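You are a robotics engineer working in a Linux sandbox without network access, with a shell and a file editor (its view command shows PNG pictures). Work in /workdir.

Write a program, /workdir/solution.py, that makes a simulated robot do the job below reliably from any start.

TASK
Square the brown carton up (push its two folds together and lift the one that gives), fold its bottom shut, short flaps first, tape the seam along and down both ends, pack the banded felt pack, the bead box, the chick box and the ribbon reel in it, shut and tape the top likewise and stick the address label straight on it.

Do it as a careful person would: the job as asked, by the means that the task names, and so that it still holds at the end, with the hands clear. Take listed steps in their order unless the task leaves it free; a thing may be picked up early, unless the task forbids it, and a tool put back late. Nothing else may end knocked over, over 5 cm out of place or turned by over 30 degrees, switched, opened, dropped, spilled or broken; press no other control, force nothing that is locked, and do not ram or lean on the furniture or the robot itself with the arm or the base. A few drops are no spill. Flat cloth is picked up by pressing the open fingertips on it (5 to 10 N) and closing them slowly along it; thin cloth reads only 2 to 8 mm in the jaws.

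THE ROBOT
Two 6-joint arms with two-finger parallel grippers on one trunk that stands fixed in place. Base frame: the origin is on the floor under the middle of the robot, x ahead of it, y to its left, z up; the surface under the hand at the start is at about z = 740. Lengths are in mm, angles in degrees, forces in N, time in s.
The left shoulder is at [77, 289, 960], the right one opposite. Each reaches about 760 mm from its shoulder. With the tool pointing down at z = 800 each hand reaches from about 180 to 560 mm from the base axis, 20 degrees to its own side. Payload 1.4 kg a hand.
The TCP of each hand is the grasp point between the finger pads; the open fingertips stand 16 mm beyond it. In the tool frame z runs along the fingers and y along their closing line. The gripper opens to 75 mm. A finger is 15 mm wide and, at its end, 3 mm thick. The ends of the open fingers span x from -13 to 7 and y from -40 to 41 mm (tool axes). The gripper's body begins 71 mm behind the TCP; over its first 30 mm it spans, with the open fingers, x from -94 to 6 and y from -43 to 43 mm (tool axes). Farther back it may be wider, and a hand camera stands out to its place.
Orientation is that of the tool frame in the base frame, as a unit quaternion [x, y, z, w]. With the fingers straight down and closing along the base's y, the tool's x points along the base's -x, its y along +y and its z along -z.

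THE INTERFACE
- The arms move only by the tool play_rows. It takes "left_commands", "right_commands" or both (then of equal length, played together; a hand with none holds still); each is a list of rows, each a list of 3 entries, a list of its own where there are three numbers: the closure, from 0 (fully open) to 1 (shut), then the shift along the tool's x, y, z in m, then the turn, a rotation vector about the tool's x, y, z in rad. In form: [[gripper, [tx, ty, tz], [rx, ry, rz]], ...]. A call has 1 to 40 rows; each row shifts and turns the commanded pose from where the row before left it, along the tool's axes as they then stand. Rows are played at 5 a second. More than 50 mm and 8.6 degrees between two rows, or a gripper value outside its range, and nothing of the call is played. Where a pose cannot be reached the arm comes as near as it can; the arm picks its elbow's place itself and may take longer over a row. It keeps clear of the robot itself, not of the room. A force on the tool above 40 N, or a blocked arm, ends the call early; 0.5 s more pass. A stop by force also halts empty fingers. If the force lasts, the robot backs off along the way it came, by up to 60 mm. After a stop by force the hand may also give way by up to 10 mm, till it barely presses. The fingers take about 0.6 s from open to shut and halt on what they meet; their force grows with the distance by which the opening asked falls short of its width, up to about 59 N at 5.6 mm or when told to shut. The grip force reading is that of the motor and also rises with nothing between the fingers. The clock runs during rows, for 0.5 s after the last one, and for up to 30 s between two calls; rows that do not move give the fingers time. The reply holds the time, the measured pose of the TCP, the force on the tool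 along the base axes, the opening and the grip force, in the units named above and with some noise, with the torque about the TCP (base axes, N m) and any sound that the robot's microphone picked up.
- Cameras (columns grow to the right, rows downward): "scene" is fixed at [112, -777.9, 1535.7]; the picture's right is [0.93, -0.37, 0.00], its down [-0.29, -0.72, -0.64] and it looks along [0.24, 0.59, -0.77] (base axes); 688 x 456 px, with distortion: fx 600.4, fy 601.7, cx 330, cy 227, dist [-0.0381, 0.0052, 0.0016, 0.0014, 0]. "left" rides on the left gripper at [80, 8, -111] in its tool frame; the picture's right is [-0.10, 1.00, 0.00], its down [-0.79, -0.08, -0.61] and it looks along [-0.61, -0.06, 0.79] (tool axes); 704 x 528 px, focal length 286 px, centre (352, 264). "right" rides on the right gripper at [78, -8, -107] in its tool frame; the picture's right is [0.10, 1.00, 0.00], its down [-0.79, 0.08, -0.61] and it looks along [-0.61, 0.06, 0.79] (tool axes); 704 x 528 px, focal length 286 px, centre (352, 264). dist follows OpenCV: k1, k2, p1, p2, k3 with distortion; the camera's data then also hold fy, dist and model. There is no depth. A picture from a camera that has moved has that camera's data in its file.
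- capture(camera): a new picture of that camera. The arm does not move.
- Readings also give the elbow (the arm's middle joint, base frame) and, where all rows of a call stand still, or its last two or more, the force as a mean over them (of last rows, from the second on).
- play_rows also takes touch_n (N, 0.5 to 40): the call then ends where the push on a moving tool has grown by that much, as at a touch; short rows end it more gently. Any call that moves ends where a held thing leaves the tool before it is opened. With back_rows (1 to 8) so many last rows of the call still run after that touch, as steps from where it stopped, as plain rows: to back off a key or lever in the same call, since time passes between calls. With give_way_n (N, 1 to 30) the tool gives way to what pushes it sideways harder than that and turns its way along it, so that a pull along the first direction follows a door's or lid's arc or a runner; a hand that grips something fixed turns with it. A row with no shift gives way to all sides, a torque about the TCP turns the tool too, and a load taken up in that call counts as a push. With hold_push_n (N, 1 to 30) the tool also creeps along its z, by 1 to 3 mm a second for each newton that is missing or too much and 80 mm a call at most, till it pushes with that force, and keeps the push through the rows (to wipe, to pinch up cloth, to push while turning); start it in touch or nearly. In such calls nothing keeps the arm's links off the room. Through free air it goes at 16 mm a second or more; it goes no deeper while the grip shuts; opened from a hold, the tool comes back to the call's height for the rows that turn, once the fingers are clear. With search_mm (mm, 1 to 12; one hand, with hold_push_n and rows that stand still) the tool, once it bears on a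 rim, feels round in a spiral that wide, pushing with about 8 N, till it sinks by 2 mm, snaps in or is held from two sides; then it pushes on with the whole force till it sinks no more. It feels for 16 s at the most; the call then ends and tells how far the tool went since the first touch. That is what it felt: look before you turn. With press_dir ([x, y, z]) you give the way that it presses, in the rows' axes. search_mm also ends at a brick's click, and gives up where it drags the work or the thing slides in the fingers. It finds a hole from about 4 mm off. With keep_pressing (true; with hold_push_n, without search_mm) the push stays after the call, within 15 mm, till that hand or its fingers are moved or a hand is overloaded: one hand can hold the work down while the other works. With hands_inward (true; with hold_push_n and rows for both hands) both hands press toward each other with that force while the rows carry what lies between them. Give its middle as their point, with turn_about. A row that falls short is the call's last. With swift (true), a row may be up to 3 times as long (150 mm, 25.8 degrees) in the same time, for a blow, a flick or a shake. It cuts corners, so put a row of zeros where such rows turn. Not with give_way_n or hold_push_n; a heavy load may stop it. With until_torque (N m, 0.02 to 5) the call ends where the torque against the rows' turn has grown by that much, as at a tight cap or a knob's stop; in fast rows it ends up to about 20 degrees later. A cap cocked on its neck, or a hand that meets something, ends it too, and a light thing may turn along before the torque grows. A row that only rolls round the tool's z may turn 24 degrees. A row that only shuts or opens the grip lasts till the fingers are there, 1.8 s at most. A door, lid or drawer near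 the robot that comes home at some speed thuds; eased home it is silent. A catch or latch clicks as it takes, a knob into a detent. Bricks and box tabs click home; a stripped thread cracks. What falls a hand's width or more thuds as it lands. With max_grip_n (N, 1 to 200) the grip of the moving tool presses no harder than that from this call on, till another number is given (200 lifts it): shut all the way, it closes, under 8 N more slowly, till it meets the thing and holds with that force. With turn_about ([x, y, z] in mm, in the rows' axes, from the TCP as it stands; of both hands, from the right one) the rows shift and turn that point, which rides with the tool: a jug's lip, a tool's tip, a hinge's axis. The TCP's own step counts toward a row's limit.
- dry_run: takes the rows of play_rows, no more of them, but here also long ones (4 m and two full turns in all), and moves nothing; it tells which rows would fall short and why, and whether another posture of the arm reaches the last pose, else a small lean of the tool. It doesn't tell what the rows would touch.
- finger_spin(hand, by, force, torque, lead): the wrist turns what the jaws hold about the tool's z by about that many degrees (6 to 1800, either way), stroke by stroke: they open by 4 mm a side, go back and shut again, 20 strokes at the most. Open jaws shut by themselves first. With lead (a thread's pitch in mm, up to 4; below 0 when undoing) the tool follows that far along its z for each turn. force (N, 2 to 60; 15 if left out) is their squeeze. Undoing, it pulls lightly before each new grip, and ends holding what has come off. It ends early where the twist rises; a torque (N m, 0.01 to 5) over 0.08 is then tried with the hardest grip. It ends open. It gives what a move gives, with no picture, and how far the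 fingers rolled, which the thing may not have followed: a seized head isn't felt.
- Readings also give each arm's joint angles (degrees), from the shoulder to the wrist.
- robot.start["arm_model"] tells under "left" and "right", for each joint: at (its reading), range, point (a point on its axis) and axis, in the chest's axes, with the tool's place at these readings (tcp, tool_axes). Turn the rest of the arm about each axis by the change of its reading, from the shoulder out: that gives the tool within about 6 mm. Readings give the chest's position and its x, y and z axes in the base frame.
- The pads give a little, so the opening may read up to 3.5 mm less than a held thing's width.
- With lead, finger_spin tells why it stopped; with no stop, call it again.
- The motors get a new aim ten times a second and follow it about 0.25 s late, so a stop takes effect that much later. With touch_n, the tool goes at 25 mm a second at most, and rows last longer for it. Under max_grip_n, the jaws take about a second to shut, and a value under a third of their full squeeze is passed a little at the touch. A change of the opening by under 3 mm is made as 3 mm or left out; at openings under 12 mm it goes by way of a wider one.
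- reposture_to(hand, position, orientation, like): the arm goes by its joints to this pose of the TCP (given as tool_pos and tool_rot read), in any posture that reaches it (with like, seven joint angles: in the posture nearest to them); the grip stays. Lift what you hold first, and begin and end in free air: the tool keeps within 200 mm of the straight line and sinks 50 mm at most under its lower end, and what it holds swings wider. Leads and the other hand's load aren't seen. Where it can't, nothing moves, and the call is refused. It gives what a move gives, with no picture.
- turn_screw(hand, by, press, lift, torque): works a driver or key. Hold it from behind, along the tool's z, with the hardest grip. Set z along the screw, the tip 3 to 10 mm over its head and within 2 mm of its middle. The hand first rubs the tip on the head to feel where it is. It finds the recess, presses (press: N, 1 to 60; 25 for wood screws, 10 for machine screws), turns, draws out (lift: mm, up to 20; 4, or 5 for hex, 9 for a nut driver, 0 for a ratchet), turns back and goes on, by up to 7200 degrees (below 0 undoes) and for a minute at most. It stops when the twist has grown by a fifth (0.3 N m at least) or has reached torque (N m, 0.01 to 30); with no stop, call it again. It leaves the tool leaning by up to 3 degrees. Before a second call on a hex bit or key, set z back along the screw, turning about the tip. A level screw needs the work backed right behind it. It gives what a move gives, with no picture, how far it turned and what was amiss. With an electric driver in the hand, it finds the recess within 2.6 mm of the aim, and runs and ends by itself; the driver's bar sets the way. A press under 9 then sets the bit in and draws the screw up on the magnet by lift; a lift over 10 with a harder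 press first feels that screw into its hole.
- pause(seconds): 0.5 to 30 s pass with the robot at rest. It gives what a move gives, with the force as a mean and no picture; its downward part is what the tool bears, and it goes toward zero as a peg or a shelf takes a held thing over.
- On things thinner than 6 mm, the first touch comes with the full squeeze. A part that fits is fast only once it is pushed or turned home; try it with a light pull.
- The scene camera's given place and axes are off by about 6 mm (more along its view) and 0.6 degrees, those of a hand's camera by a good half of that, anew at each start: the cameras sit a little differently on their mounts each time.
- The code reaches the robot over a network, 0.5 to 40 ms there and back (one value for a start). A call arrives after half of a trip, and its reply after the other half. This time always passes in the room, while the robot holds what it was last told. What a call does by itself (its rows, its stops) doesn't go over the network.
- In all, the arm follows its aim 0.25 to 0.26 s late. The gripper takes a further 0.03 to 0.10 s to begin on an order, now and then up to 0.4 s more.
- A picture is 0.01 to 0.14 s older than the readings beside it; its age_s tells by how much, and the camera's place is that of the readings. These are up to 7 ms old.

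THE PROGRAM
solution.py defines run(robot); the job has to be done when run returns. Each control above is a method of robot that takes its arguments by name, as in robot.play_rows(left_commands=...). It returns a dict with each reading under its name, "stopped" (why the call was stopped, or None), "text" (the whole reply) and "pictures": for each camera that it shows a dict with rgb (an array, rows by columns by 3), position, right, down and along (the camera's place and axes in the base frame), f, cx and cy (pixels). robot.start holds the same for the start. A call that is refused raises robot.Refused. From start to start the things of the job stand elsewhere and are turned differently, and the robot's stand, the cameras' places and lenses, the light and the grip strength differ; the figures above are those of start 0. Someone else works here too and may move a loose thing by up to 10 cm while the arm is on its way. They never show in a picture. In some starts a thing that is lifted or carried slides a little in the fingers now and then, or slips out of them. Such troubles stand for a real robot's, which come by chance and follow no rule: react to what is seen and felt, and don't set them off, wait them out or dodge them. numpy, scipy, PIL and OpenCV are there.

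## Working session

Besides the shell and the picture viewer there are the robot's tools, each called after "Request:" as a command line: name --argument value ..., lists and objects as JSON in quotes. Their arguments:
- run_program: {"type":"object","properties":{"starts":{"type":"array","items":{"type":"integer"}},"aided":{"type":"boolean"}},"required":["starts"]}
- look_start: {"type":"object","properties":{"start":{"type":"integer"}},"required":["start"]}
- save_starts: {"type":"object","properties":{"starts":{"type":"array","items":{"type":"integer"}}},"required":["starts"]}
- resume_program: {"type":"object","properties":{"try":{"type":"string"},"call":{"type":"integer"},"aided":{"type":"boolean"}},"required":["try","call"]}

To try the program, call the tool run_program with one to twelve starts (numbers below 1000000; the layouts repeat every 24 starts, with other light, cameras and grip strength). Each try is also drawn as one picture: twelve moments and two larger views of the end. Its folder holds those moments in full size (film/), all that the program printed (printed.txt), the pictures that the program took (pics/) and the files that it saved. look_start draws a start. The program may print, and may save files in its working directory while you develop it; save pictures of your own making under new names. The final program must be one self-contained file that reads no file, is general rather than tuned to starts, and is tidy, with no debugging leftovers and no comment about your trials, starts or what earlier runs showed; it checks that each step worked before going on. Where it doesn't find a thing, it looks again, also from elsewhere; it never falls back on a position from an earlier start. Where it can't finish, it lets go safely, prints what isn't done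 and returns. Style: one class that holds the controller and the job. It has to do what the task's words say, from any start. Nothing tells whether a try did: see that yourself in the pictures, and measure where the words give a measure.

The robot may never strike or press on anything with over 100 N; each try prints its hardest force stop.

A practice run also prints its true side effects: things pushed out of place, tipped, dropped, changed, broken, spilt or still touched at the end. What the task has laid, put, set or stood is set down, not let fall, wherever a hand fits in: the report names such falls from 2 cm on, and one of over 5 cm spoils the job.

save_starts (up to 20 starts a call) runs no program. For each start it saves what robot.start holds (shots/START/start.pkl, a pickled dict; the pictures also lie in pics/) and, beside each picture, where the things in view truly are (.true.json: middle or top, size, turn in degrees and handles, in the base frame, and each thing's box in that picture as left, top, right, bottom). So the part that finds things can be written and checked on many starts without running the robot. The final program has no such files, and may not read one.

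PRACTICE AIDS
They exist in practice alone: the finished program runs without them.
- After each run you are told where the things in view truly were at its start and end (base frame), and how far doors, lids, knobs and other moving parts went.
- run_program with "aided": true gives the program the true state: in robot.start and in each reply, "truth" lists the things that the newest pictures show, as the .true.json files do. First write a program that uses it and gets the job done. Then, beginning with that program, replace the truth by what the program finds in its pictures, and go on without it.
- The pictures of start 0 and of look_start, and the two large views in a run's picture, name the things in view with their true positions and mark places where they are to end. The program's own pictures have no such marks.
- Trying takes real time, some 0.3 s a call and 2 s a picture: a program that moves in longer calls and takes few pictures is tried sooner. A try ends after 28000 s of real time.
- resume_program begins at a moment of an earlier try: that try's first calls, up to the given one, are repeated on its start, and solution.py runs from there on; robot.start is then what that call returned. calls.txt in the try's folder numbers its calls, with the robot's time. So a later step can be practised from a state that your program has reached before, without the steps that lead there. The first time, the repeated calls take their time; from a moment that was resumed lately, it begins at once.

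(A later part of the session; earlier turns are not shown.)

```bash
cd /workdir; python3 /tmp/ends.py 147 264 265 266 267 268 269 270 271 272 273 274 275; cat src/40_square.py; ls runs/147_start274/pics | grep png | tr '\n' ' '; sed -n 60,175p runs/147_start274/calls.txt | tr '\n' ';'
```

```text
    # ------------------------------------------------------------------ squaring the carton

    def squaring(self, flat, steps, heights):
        """Ways on which the fingertips push the two folds together while the right one follows its fold up.

        The hands lean, with the jaws so far open that one fingertip stands on the table while the other is level with
        the fold. A step holds the wall's angle, the push, the right hand's lift, a gap to the folds and a slide.
        """
        origin, (along, away, _) = flat[0], flat[1].T
        deg, push, lift, gap, slide = np.array(steps, float).T
        low = origin + times(slide - HALF_LENGTH, along) + CARD * Z
        high = low + times(2 * HALF_LENGTH + 2 * HALF_WIDTH * cos(deg), along) + times(2 * HALF_WIDTH * sin(deg), Z)
        diagonal, risen, slope = unit(high - low), np.clip((deg - 20) / 70, 0, 1.3), np.tan(np.radians(GAUGE_LEAN))
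        climb = np.clip(deg - 55, 0, 20)
        plans = {"left": (low + times(climb * cos(deg) - gap, along) + times(climb * sin(deg), Z),
                          times(slope + 0.8 * risen, along) + times(0.15 * risen, away),
                          times(push * (diagonal @ along), along) - times(np.maximum(push / 3, 3) * (gap <= 0) * (deg < 50), Z)),
                 "right": (high + times(gap, along), times(0.45 * risen, away) - slope * along,
                           times(lift, Z) - times(push, diagonal))}
        ways = {}
        for hand, (place, lean, force) in plans.items():
            q = self.solve(hand, place + times(heights[hand], Z), frame(lean - Z, -away), GAUGE_TIP[hand])
            ways[hand] = dict(q=q, aims=self.loaded(hand, q, force, GAUGE_TIP[hand]), opening=GAUGE[hand])
        return ways

    def open_up(self):
        """Push the folds together, lift the right one past the square and slide the carton to where it has room."""
        ways = self.approach("flat carton", lambda: self.squaring(
            on_table(self.places["flat carton"]), [(2, 0, 0, 14, 0)] * 3, dict.fromkeys(SIDE, vec(55, 20, -11))))
        flat = on_table(self.places["flat carton"])
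        self.follow(ways, [1, 2], mm=6)
        heights = {hand: self.pose(hand, point=GAUGE_TIP[hand])[0][2] - self.pose(hand, ways[hand]["q"][2], GAUGE_TIP[hand])[0][2] - 11
                   for hand in SIDE}
        steps = [(deg, push * (1 + self.attempt / 10), lift, 0, 0) for deg, push, lift in (
            (2, 0, -3), (2, 3, -3), (2, 6, -2), (2, 12, 0), (2, 18, 1), (5, 18, 1), (9, 18, 1), (13, 17, 1), (20, 15, 1),
            (30, 12, 0), (45, 9, 0), (60, 6, 0))]
        steps += [(deg, 4, 0, 0, share * SLIDE) for deg, share in ((70, 0), (80, 0), (88, 0.5), (96, 1), (105, 1))]
        ways, spans = self.squaring(flat, steps, heights), []
        for knots in (range(5), range(5, 11)):
            self.follow(ways, knots, deg=2.5)
            spans.append(np.linalg.norm(np.subtract(*[self.pose(hand, point=GAUGE_TIP[hand])[0] for hand in SIDE])))
        if spans[1] > spans[0] - 10:
            self.follow(ways, range(9, -1, -1), deg=2.5)
            raise Trouble("the carton stays flat")
        self.follow(ways, range(11, len(steps)), deg=2.5)
        return flat[0] + SLIDE * flat[1][:, 0], flat[1]

    def overbend(self, flat):
        """The right fingertip bends the walls far past the square, so that they spring back to it."""
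        origin, (along, away, _) = flat[0], flat[1].T
        self.lift_off("left", 70 * Z - 90 * along)
        self.park("left")
        deg = vec(112, 120, 127, 133, 137, 128, 120, 112, 104, 96, 88)
        radius = 2 * HALF_WIDTH + np.where(np.arange(11) > 4, 1.2 * np.maximum(125 - deg, 0), 0)
        place = origin + times(HALF_LENGTH + radius * cos(deg), along) + times(CARD + radius * sin(deg), Z)
        q = self.solve("right", place, self.pose("right")[1], GAUGE_TIP["right"])
        force = times(np.where(np.arange(11) > 4, np.clip((deg - 105) / 12, 0, 3), 4), -Z)
        ways = {"right": dict(q=q, aims=self.loaded("right", q, force, GAUGE_TIP["right"]))}
        self.track(ways, [0, 1, 2, 3, 4, 4], gain=0.5, most=7, mm=12)
        self.call("pause", seconds=20)
        self.follow(ways, range(5, 11), mm=18)
        self.lift_off("right", 30 * Z + 60 * along)

    def square(self):
        self.make_room()
        flat = self.open_up()
        self.overbend(flat)
        self.expect(lying(flat[0][:2], self.places["flat carton"][2] + 180), OPEN, OPEN)
        self.locate("carton")
000_left.png 000_right.png 000_scene.png 003_right.png 005_right.png 008_right.png 010_right.png 013_right.png 016_right.png 018_right.png 021_right.png 024_right.png 027_left.png 030_left.png 032_left.png 034_left.png 037_left.png 039_left.png 041_left.png 044_left.png 046_left.png 049_left.png 053_right.png 059_right.png 074_left.png 080_left.png 094_right.png 101_right.png 114_left.png 116_left.png 117_right.png 123_left.png 124_right.png 127_left.png 130_left.png 131_right.png 136_left.png 137_right.png 140_left.png 143_left.png 144_right.png 148_left.png 149_right.png 153_left.png 155_left.png 156_right.png 170_left.png 171_right.png 174_left.png 176_left.png 177_right.png 182_left.png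 183_right.png 186_left.png 189_left.png 190_right.png 203_left.png 204_right.png 207_left.png 210_left.png 211_right.png 215_left.png 216_right.png 220_left.png 222_left.png 223_right.png 236_left.png 237_right.png 240_left.png 242_left.png 249_left.png 257_left.png 258_right.png 260_left.png 261_right.png 265_left.png 271_left.png 281_left.png 284_left.png 285_right.png 289_left.png 290_right.png 293_left.png 295_left.png 296_right.png 309_left.png 310_right.png 314_left.png 316_left.png 317_right.png 321_left.png 322_right.png 325_left.png 328_left.png 329_right.png 342_left.png 343_right.png 346_left.png 348_left.png 349_right.png 353_left.png 354_right.png 358_left.png 360_left.png 361_right.png 365_left.png 366_right.png 369_left.png 371_left.png 372_right.png 385_left.png 386_right.png 393_left.png 394_right.png 60 106.5 s capture;61 107.3 s play_rows;62 108.4 s play_rows;63 109.2 s play_rows;64 110.3 s play_rows;65 111.0 s play_rows;66 111.0 s capture;67 113.2 s play_rows;68 114.8 s play_rows;69 118.1 s play_rows;70 119.5 s play_rows;71 120.4 s play_rows;72 121.2 s play_rows;73 122.4 s play_rows;74 123.7 s play_rows;75 128.3 s play_rows;76 133.9 s play_rows;77 133.9 s capture;78 134.8 s play_rows;79 136.0 s play_rows;80 136.7 s play_rows;81 138.0 s play_rows;82 138.8 s play_rows;83 138.8 s capture;84 141.0 s play_rows;85 142.5 s play_rows;86 145.1 s play_rows;87 146.4 s play_rows;88 147.3 s play_rows;89 148.1 s play_rows;90 149.2 s play_rows;91 150.6 s play_rows;92 153.7 s play_rows;93 156.2 s play_rows;94 156.2 s capture;95 160.6 s play_rows;96 160.6 s capture;97 160.6 s capture;98 163.1 s play_rows;99 169.4 s play_rows;100 172.2 s play_rows;101 172.2 s capture;102 172.2 s capture;103 175.0 s play_rows;104 177.0 s play_rows;105 177.0 s capture;106 181.3 s play_rows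;107 181.3 s capture;108 181.3 s capture;109 188.6 s play_rows;110 193.7 s play_rows;111 196.4 s play_rows;112 196.4 s capture;113 196.5 s capture;114 199.2 s play_rows;115 201.2 s play_rows;116 201.2 s capture;117 205.3 s play_rows;118 205.3 s capture;119 205.4 s capture;120 207.9 s play_rows;121 213.0 s play_rows;122 215.8 s play_rows;123 215.9 s capture;124 215.9 s capture;125 218.5 s play_rows;126 220.5 s play_rows;127 220.5 s capture;128 223.9 s play_rows;129 223.9 s capture;130 223.9 s capture;131 224.9 s play_rows;132 227.8 s play_rows;133 231.6 s play_rows;134 234.3 s play_rows;135 240.0 s play_rows;136 241.3 s play_rows;137 242.7 s play_rows;138 244.0 s play_rows;139 244.8 s reposture_to;140 245.5 s reposture_to;141 247.7 s play_rows;142 247.8 s capture;143 247.8 s capture;144 250.6 s play_rows;145 252.6 s play_rows;146 252.6 s capture;147 256.8 s play_rows;148 256.8 s capture;149 256.8 s capture;150 259.5 s play_rows;151 265.0 s play_rows;152 267.4 s play_rows;153 267.4 s capture;154 267.4 s capture;155 270.3 s play_rows;156 272.1 s play_rows;157 272.1 s capture;158 274.2 s play_rows;159 274.2 s capture;160 274.2 s capture;161 275.2 s play_rows;162 278.2 s play_rows;163 282.1 s play_rows;164 284.8 s play_rows;165 290.8 s play_rows;166 292.0 s play_rows;167 293.3 s play_rows;168 294.7 s play_rows;169 295.4 s reposture_to;170 296.1 s reposture_to;171 298.3 s play_rows;172 298.3 s capture;173 298.3 s capture;174 301.2 s play_rows;175 303.0 s play_rows;
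```

View /workdir/v/o.png

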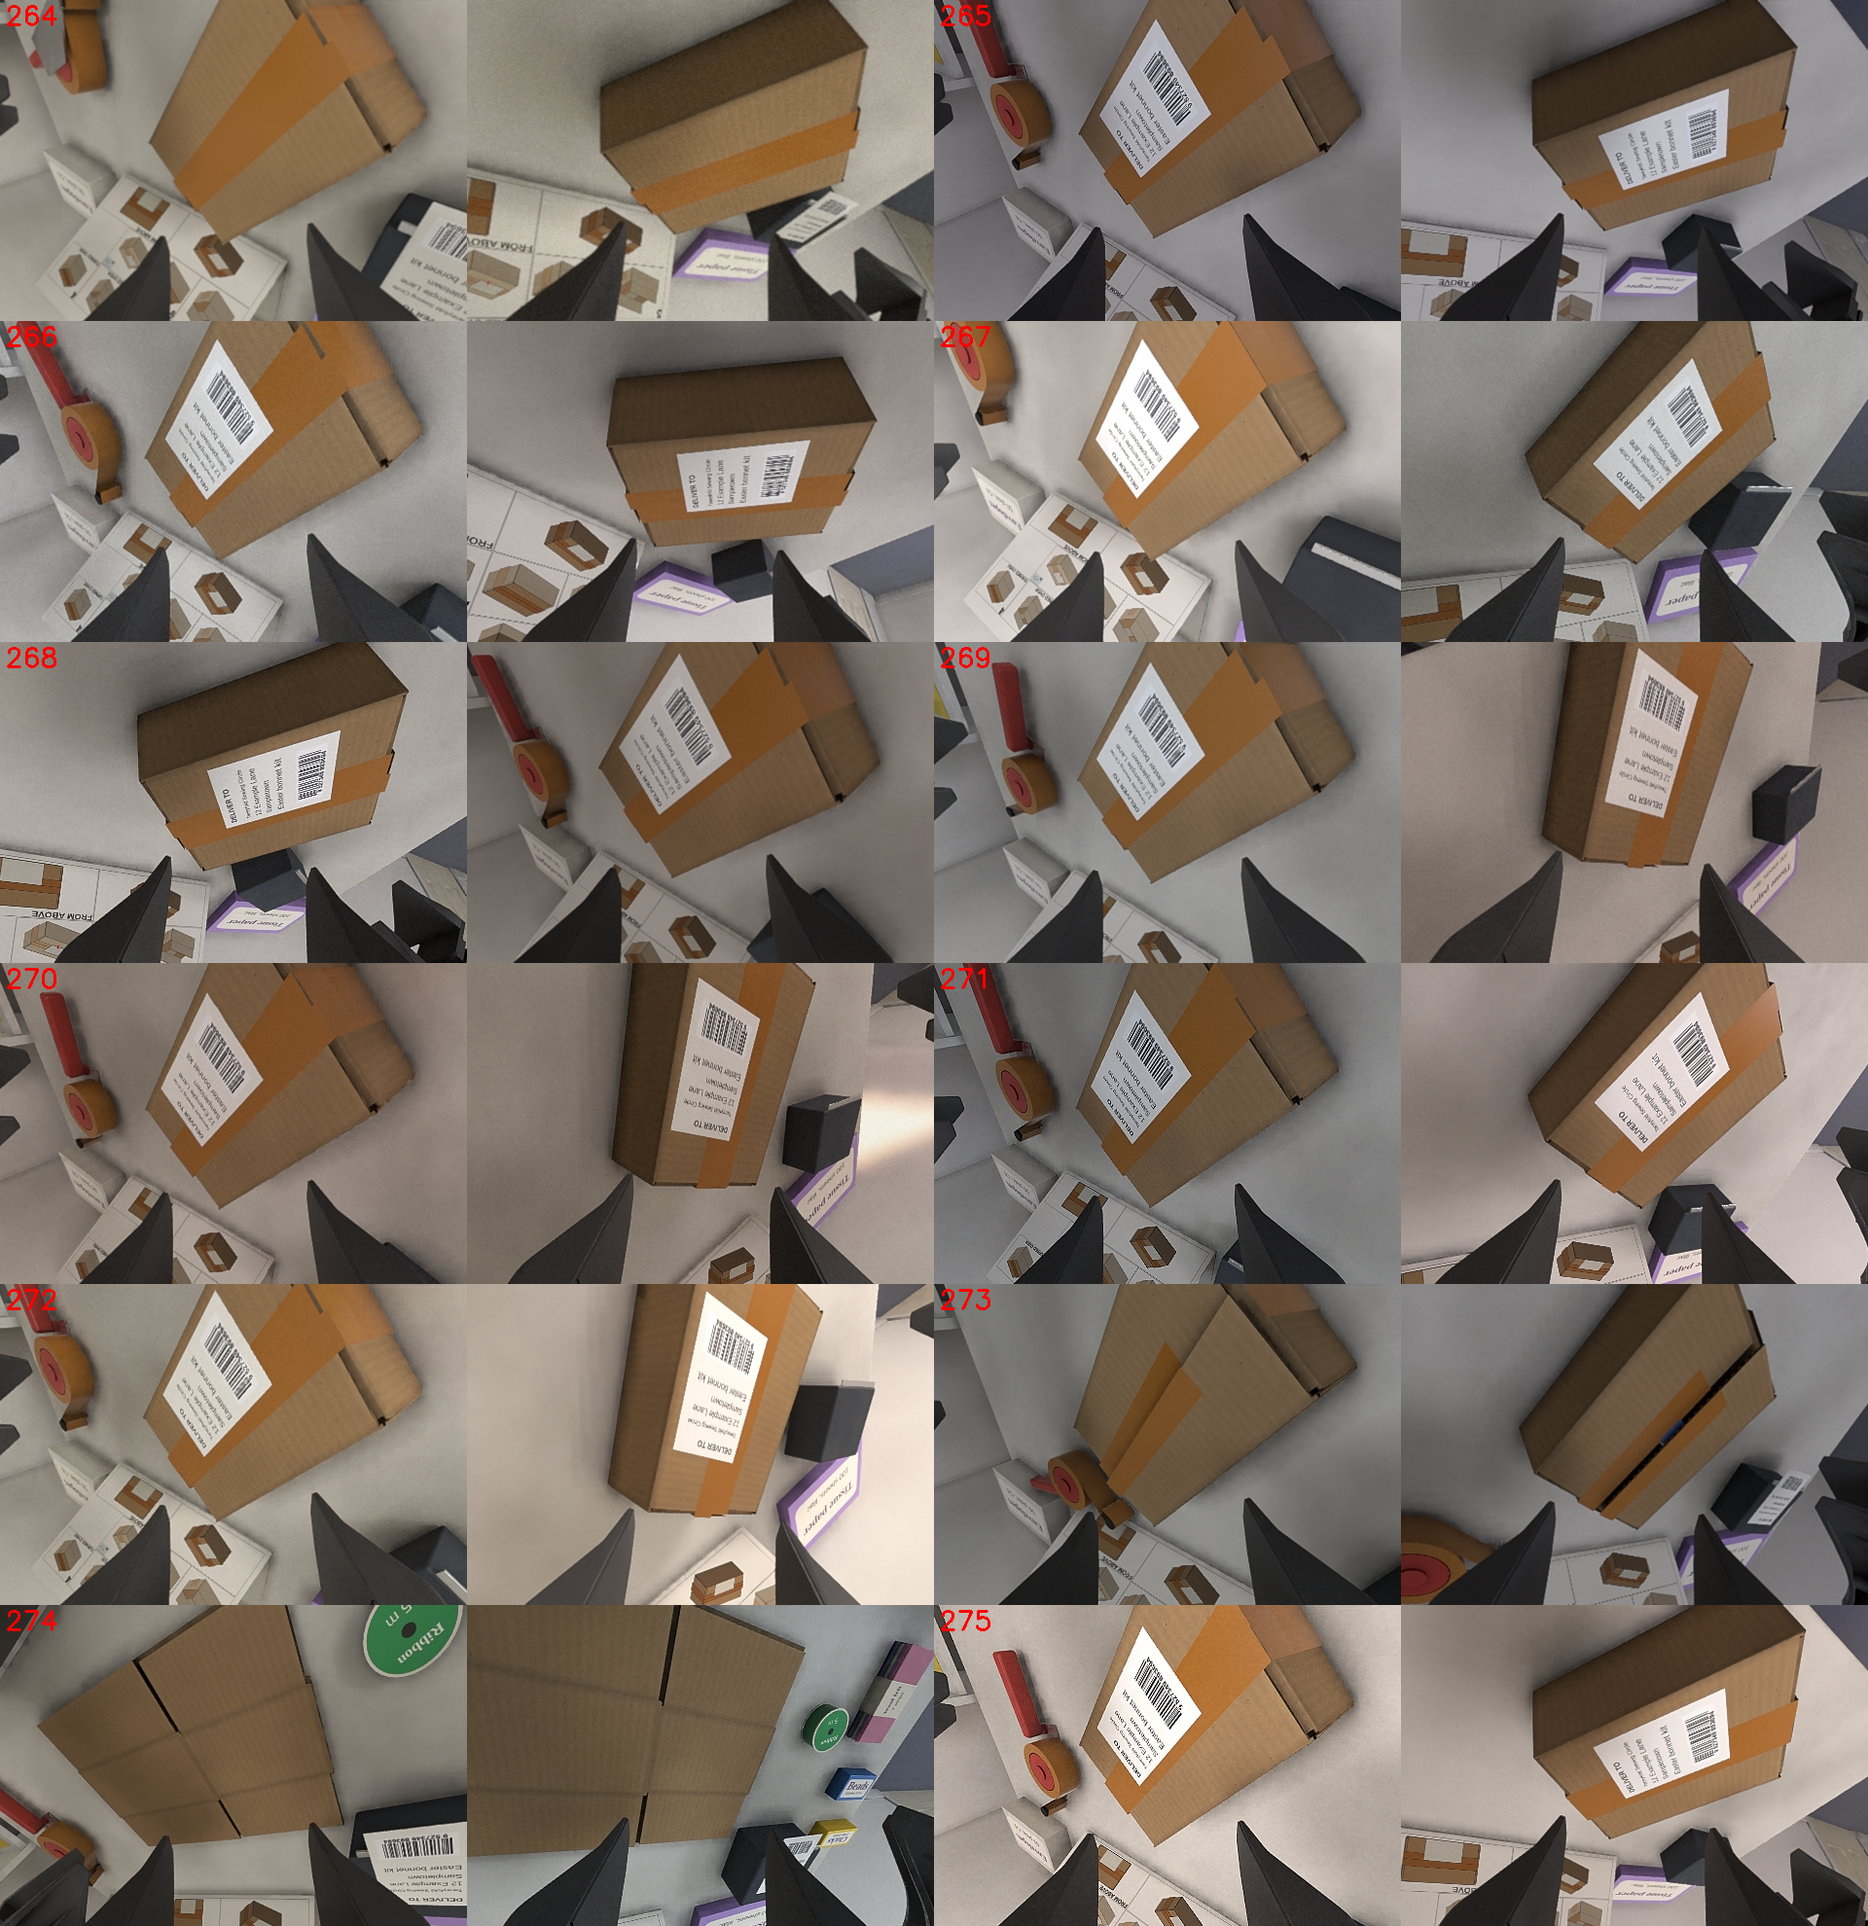

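View /workdir/runs/147_start274/film.png

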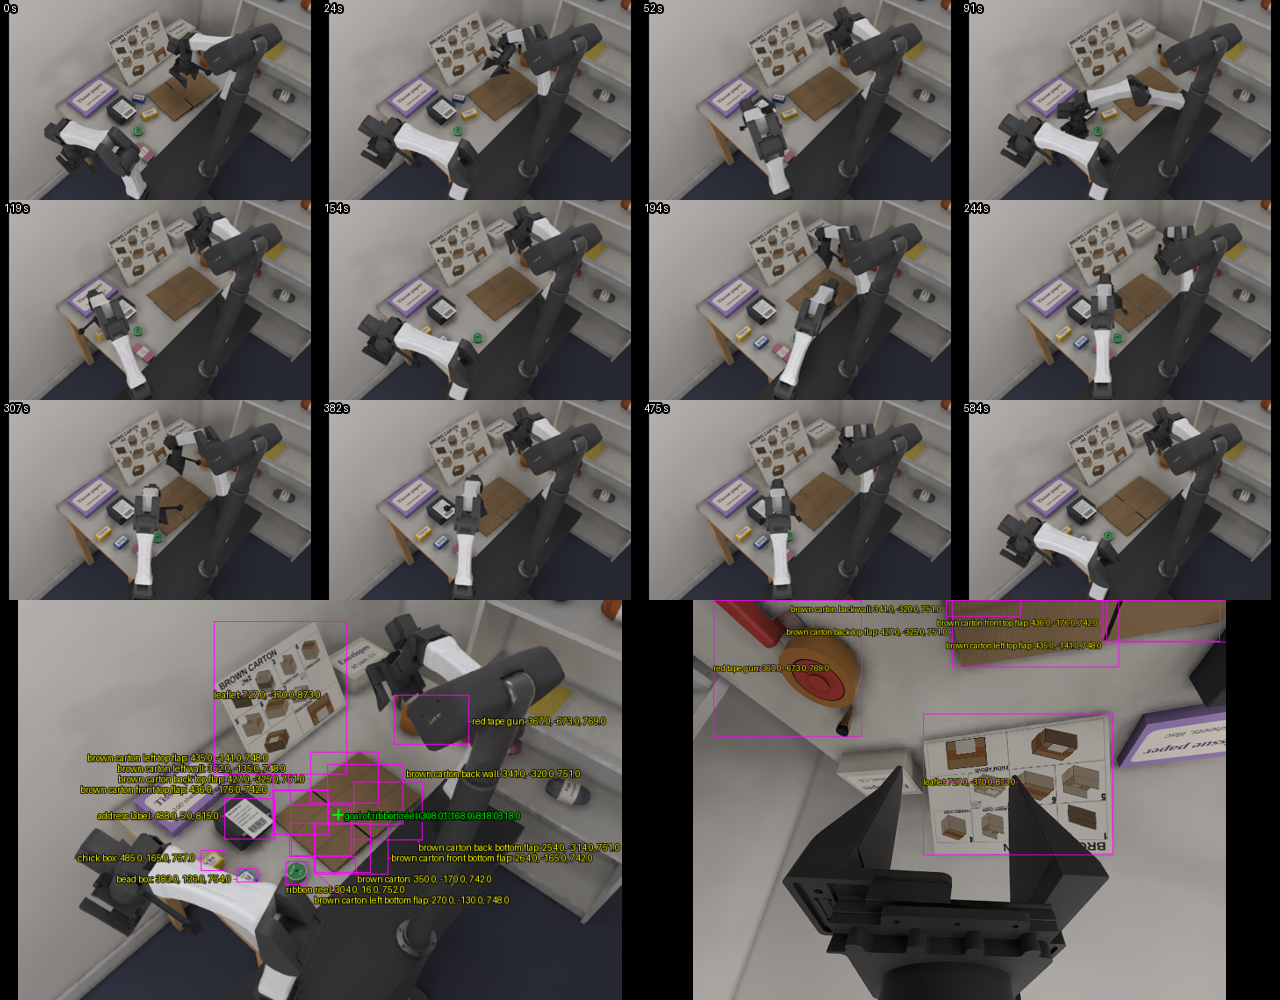

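View /workdir/runs/147_start264/film.png

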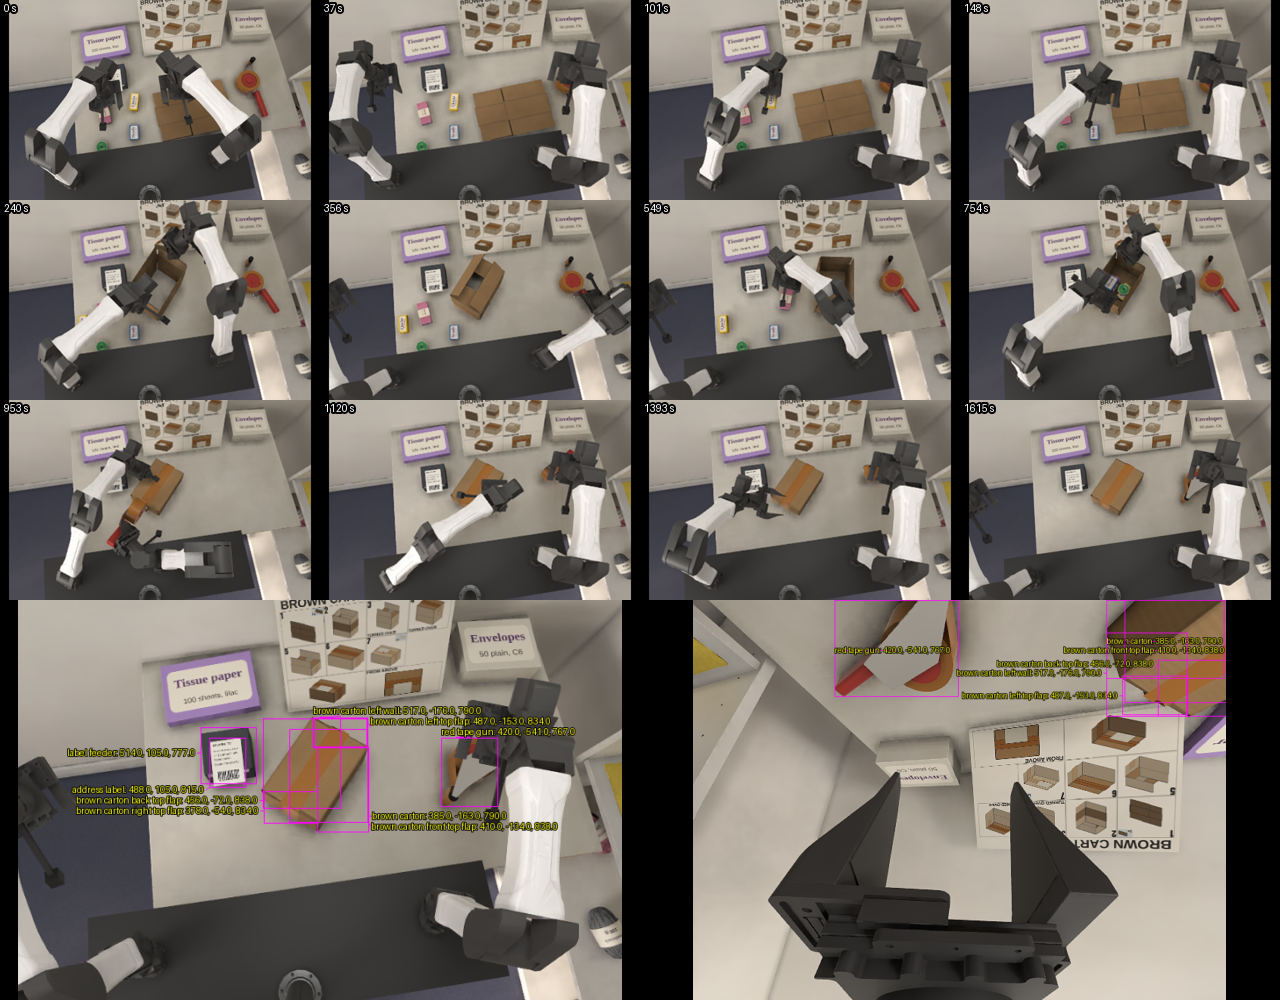

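View /workdir/runs/147_start273/film.png

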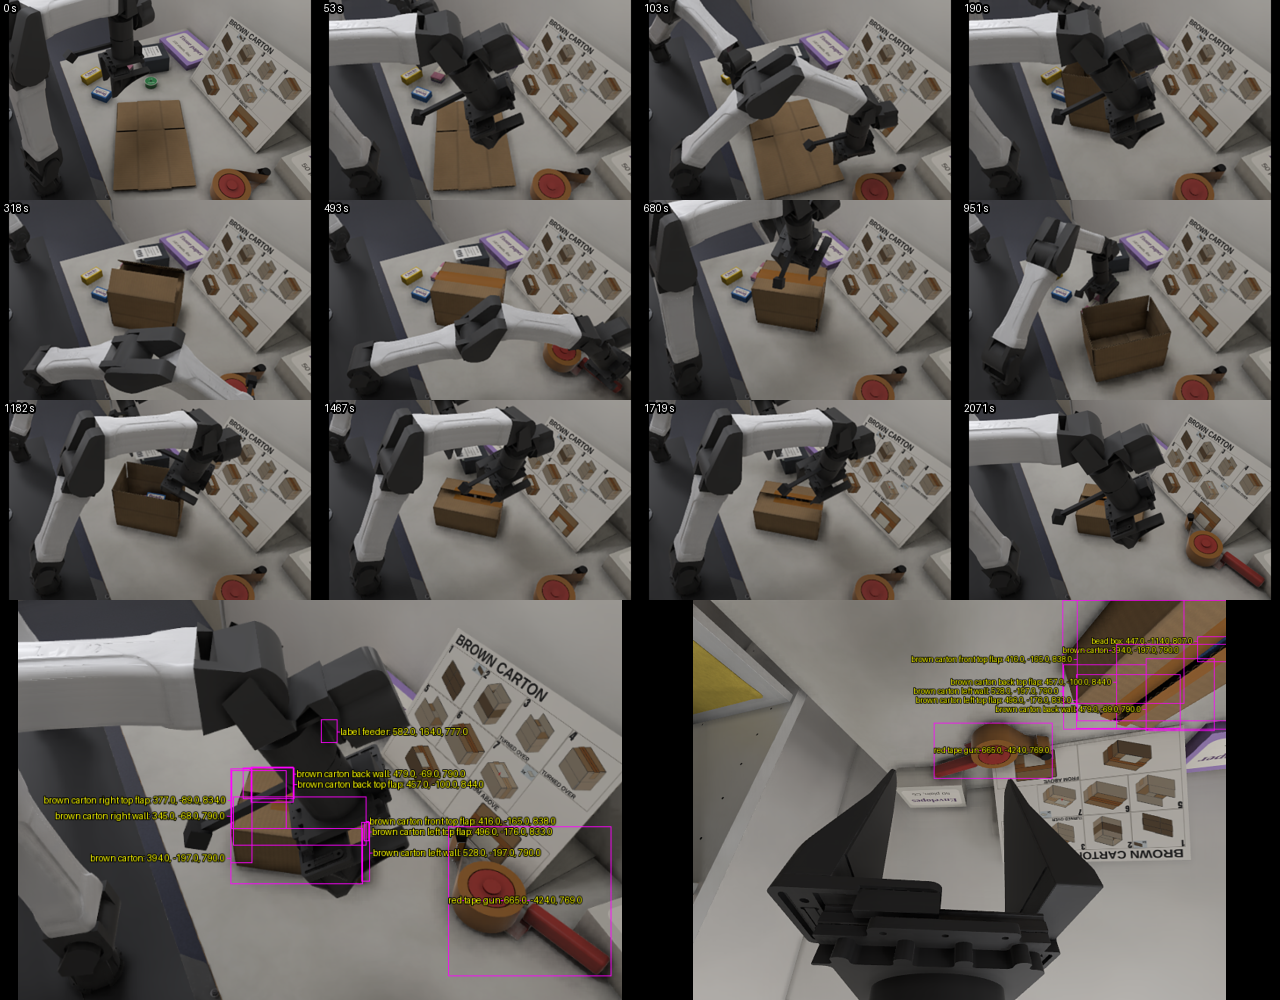

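```bash
cd /workdir && cmp solution.py runs/147_start275/solution.py && cmp solution.py runs/146_start282/solution.py && python3 -c "import ast;ast.parse(open('solution.py').read());print('same as the tested file')"
```

```text
same as the tested file
```

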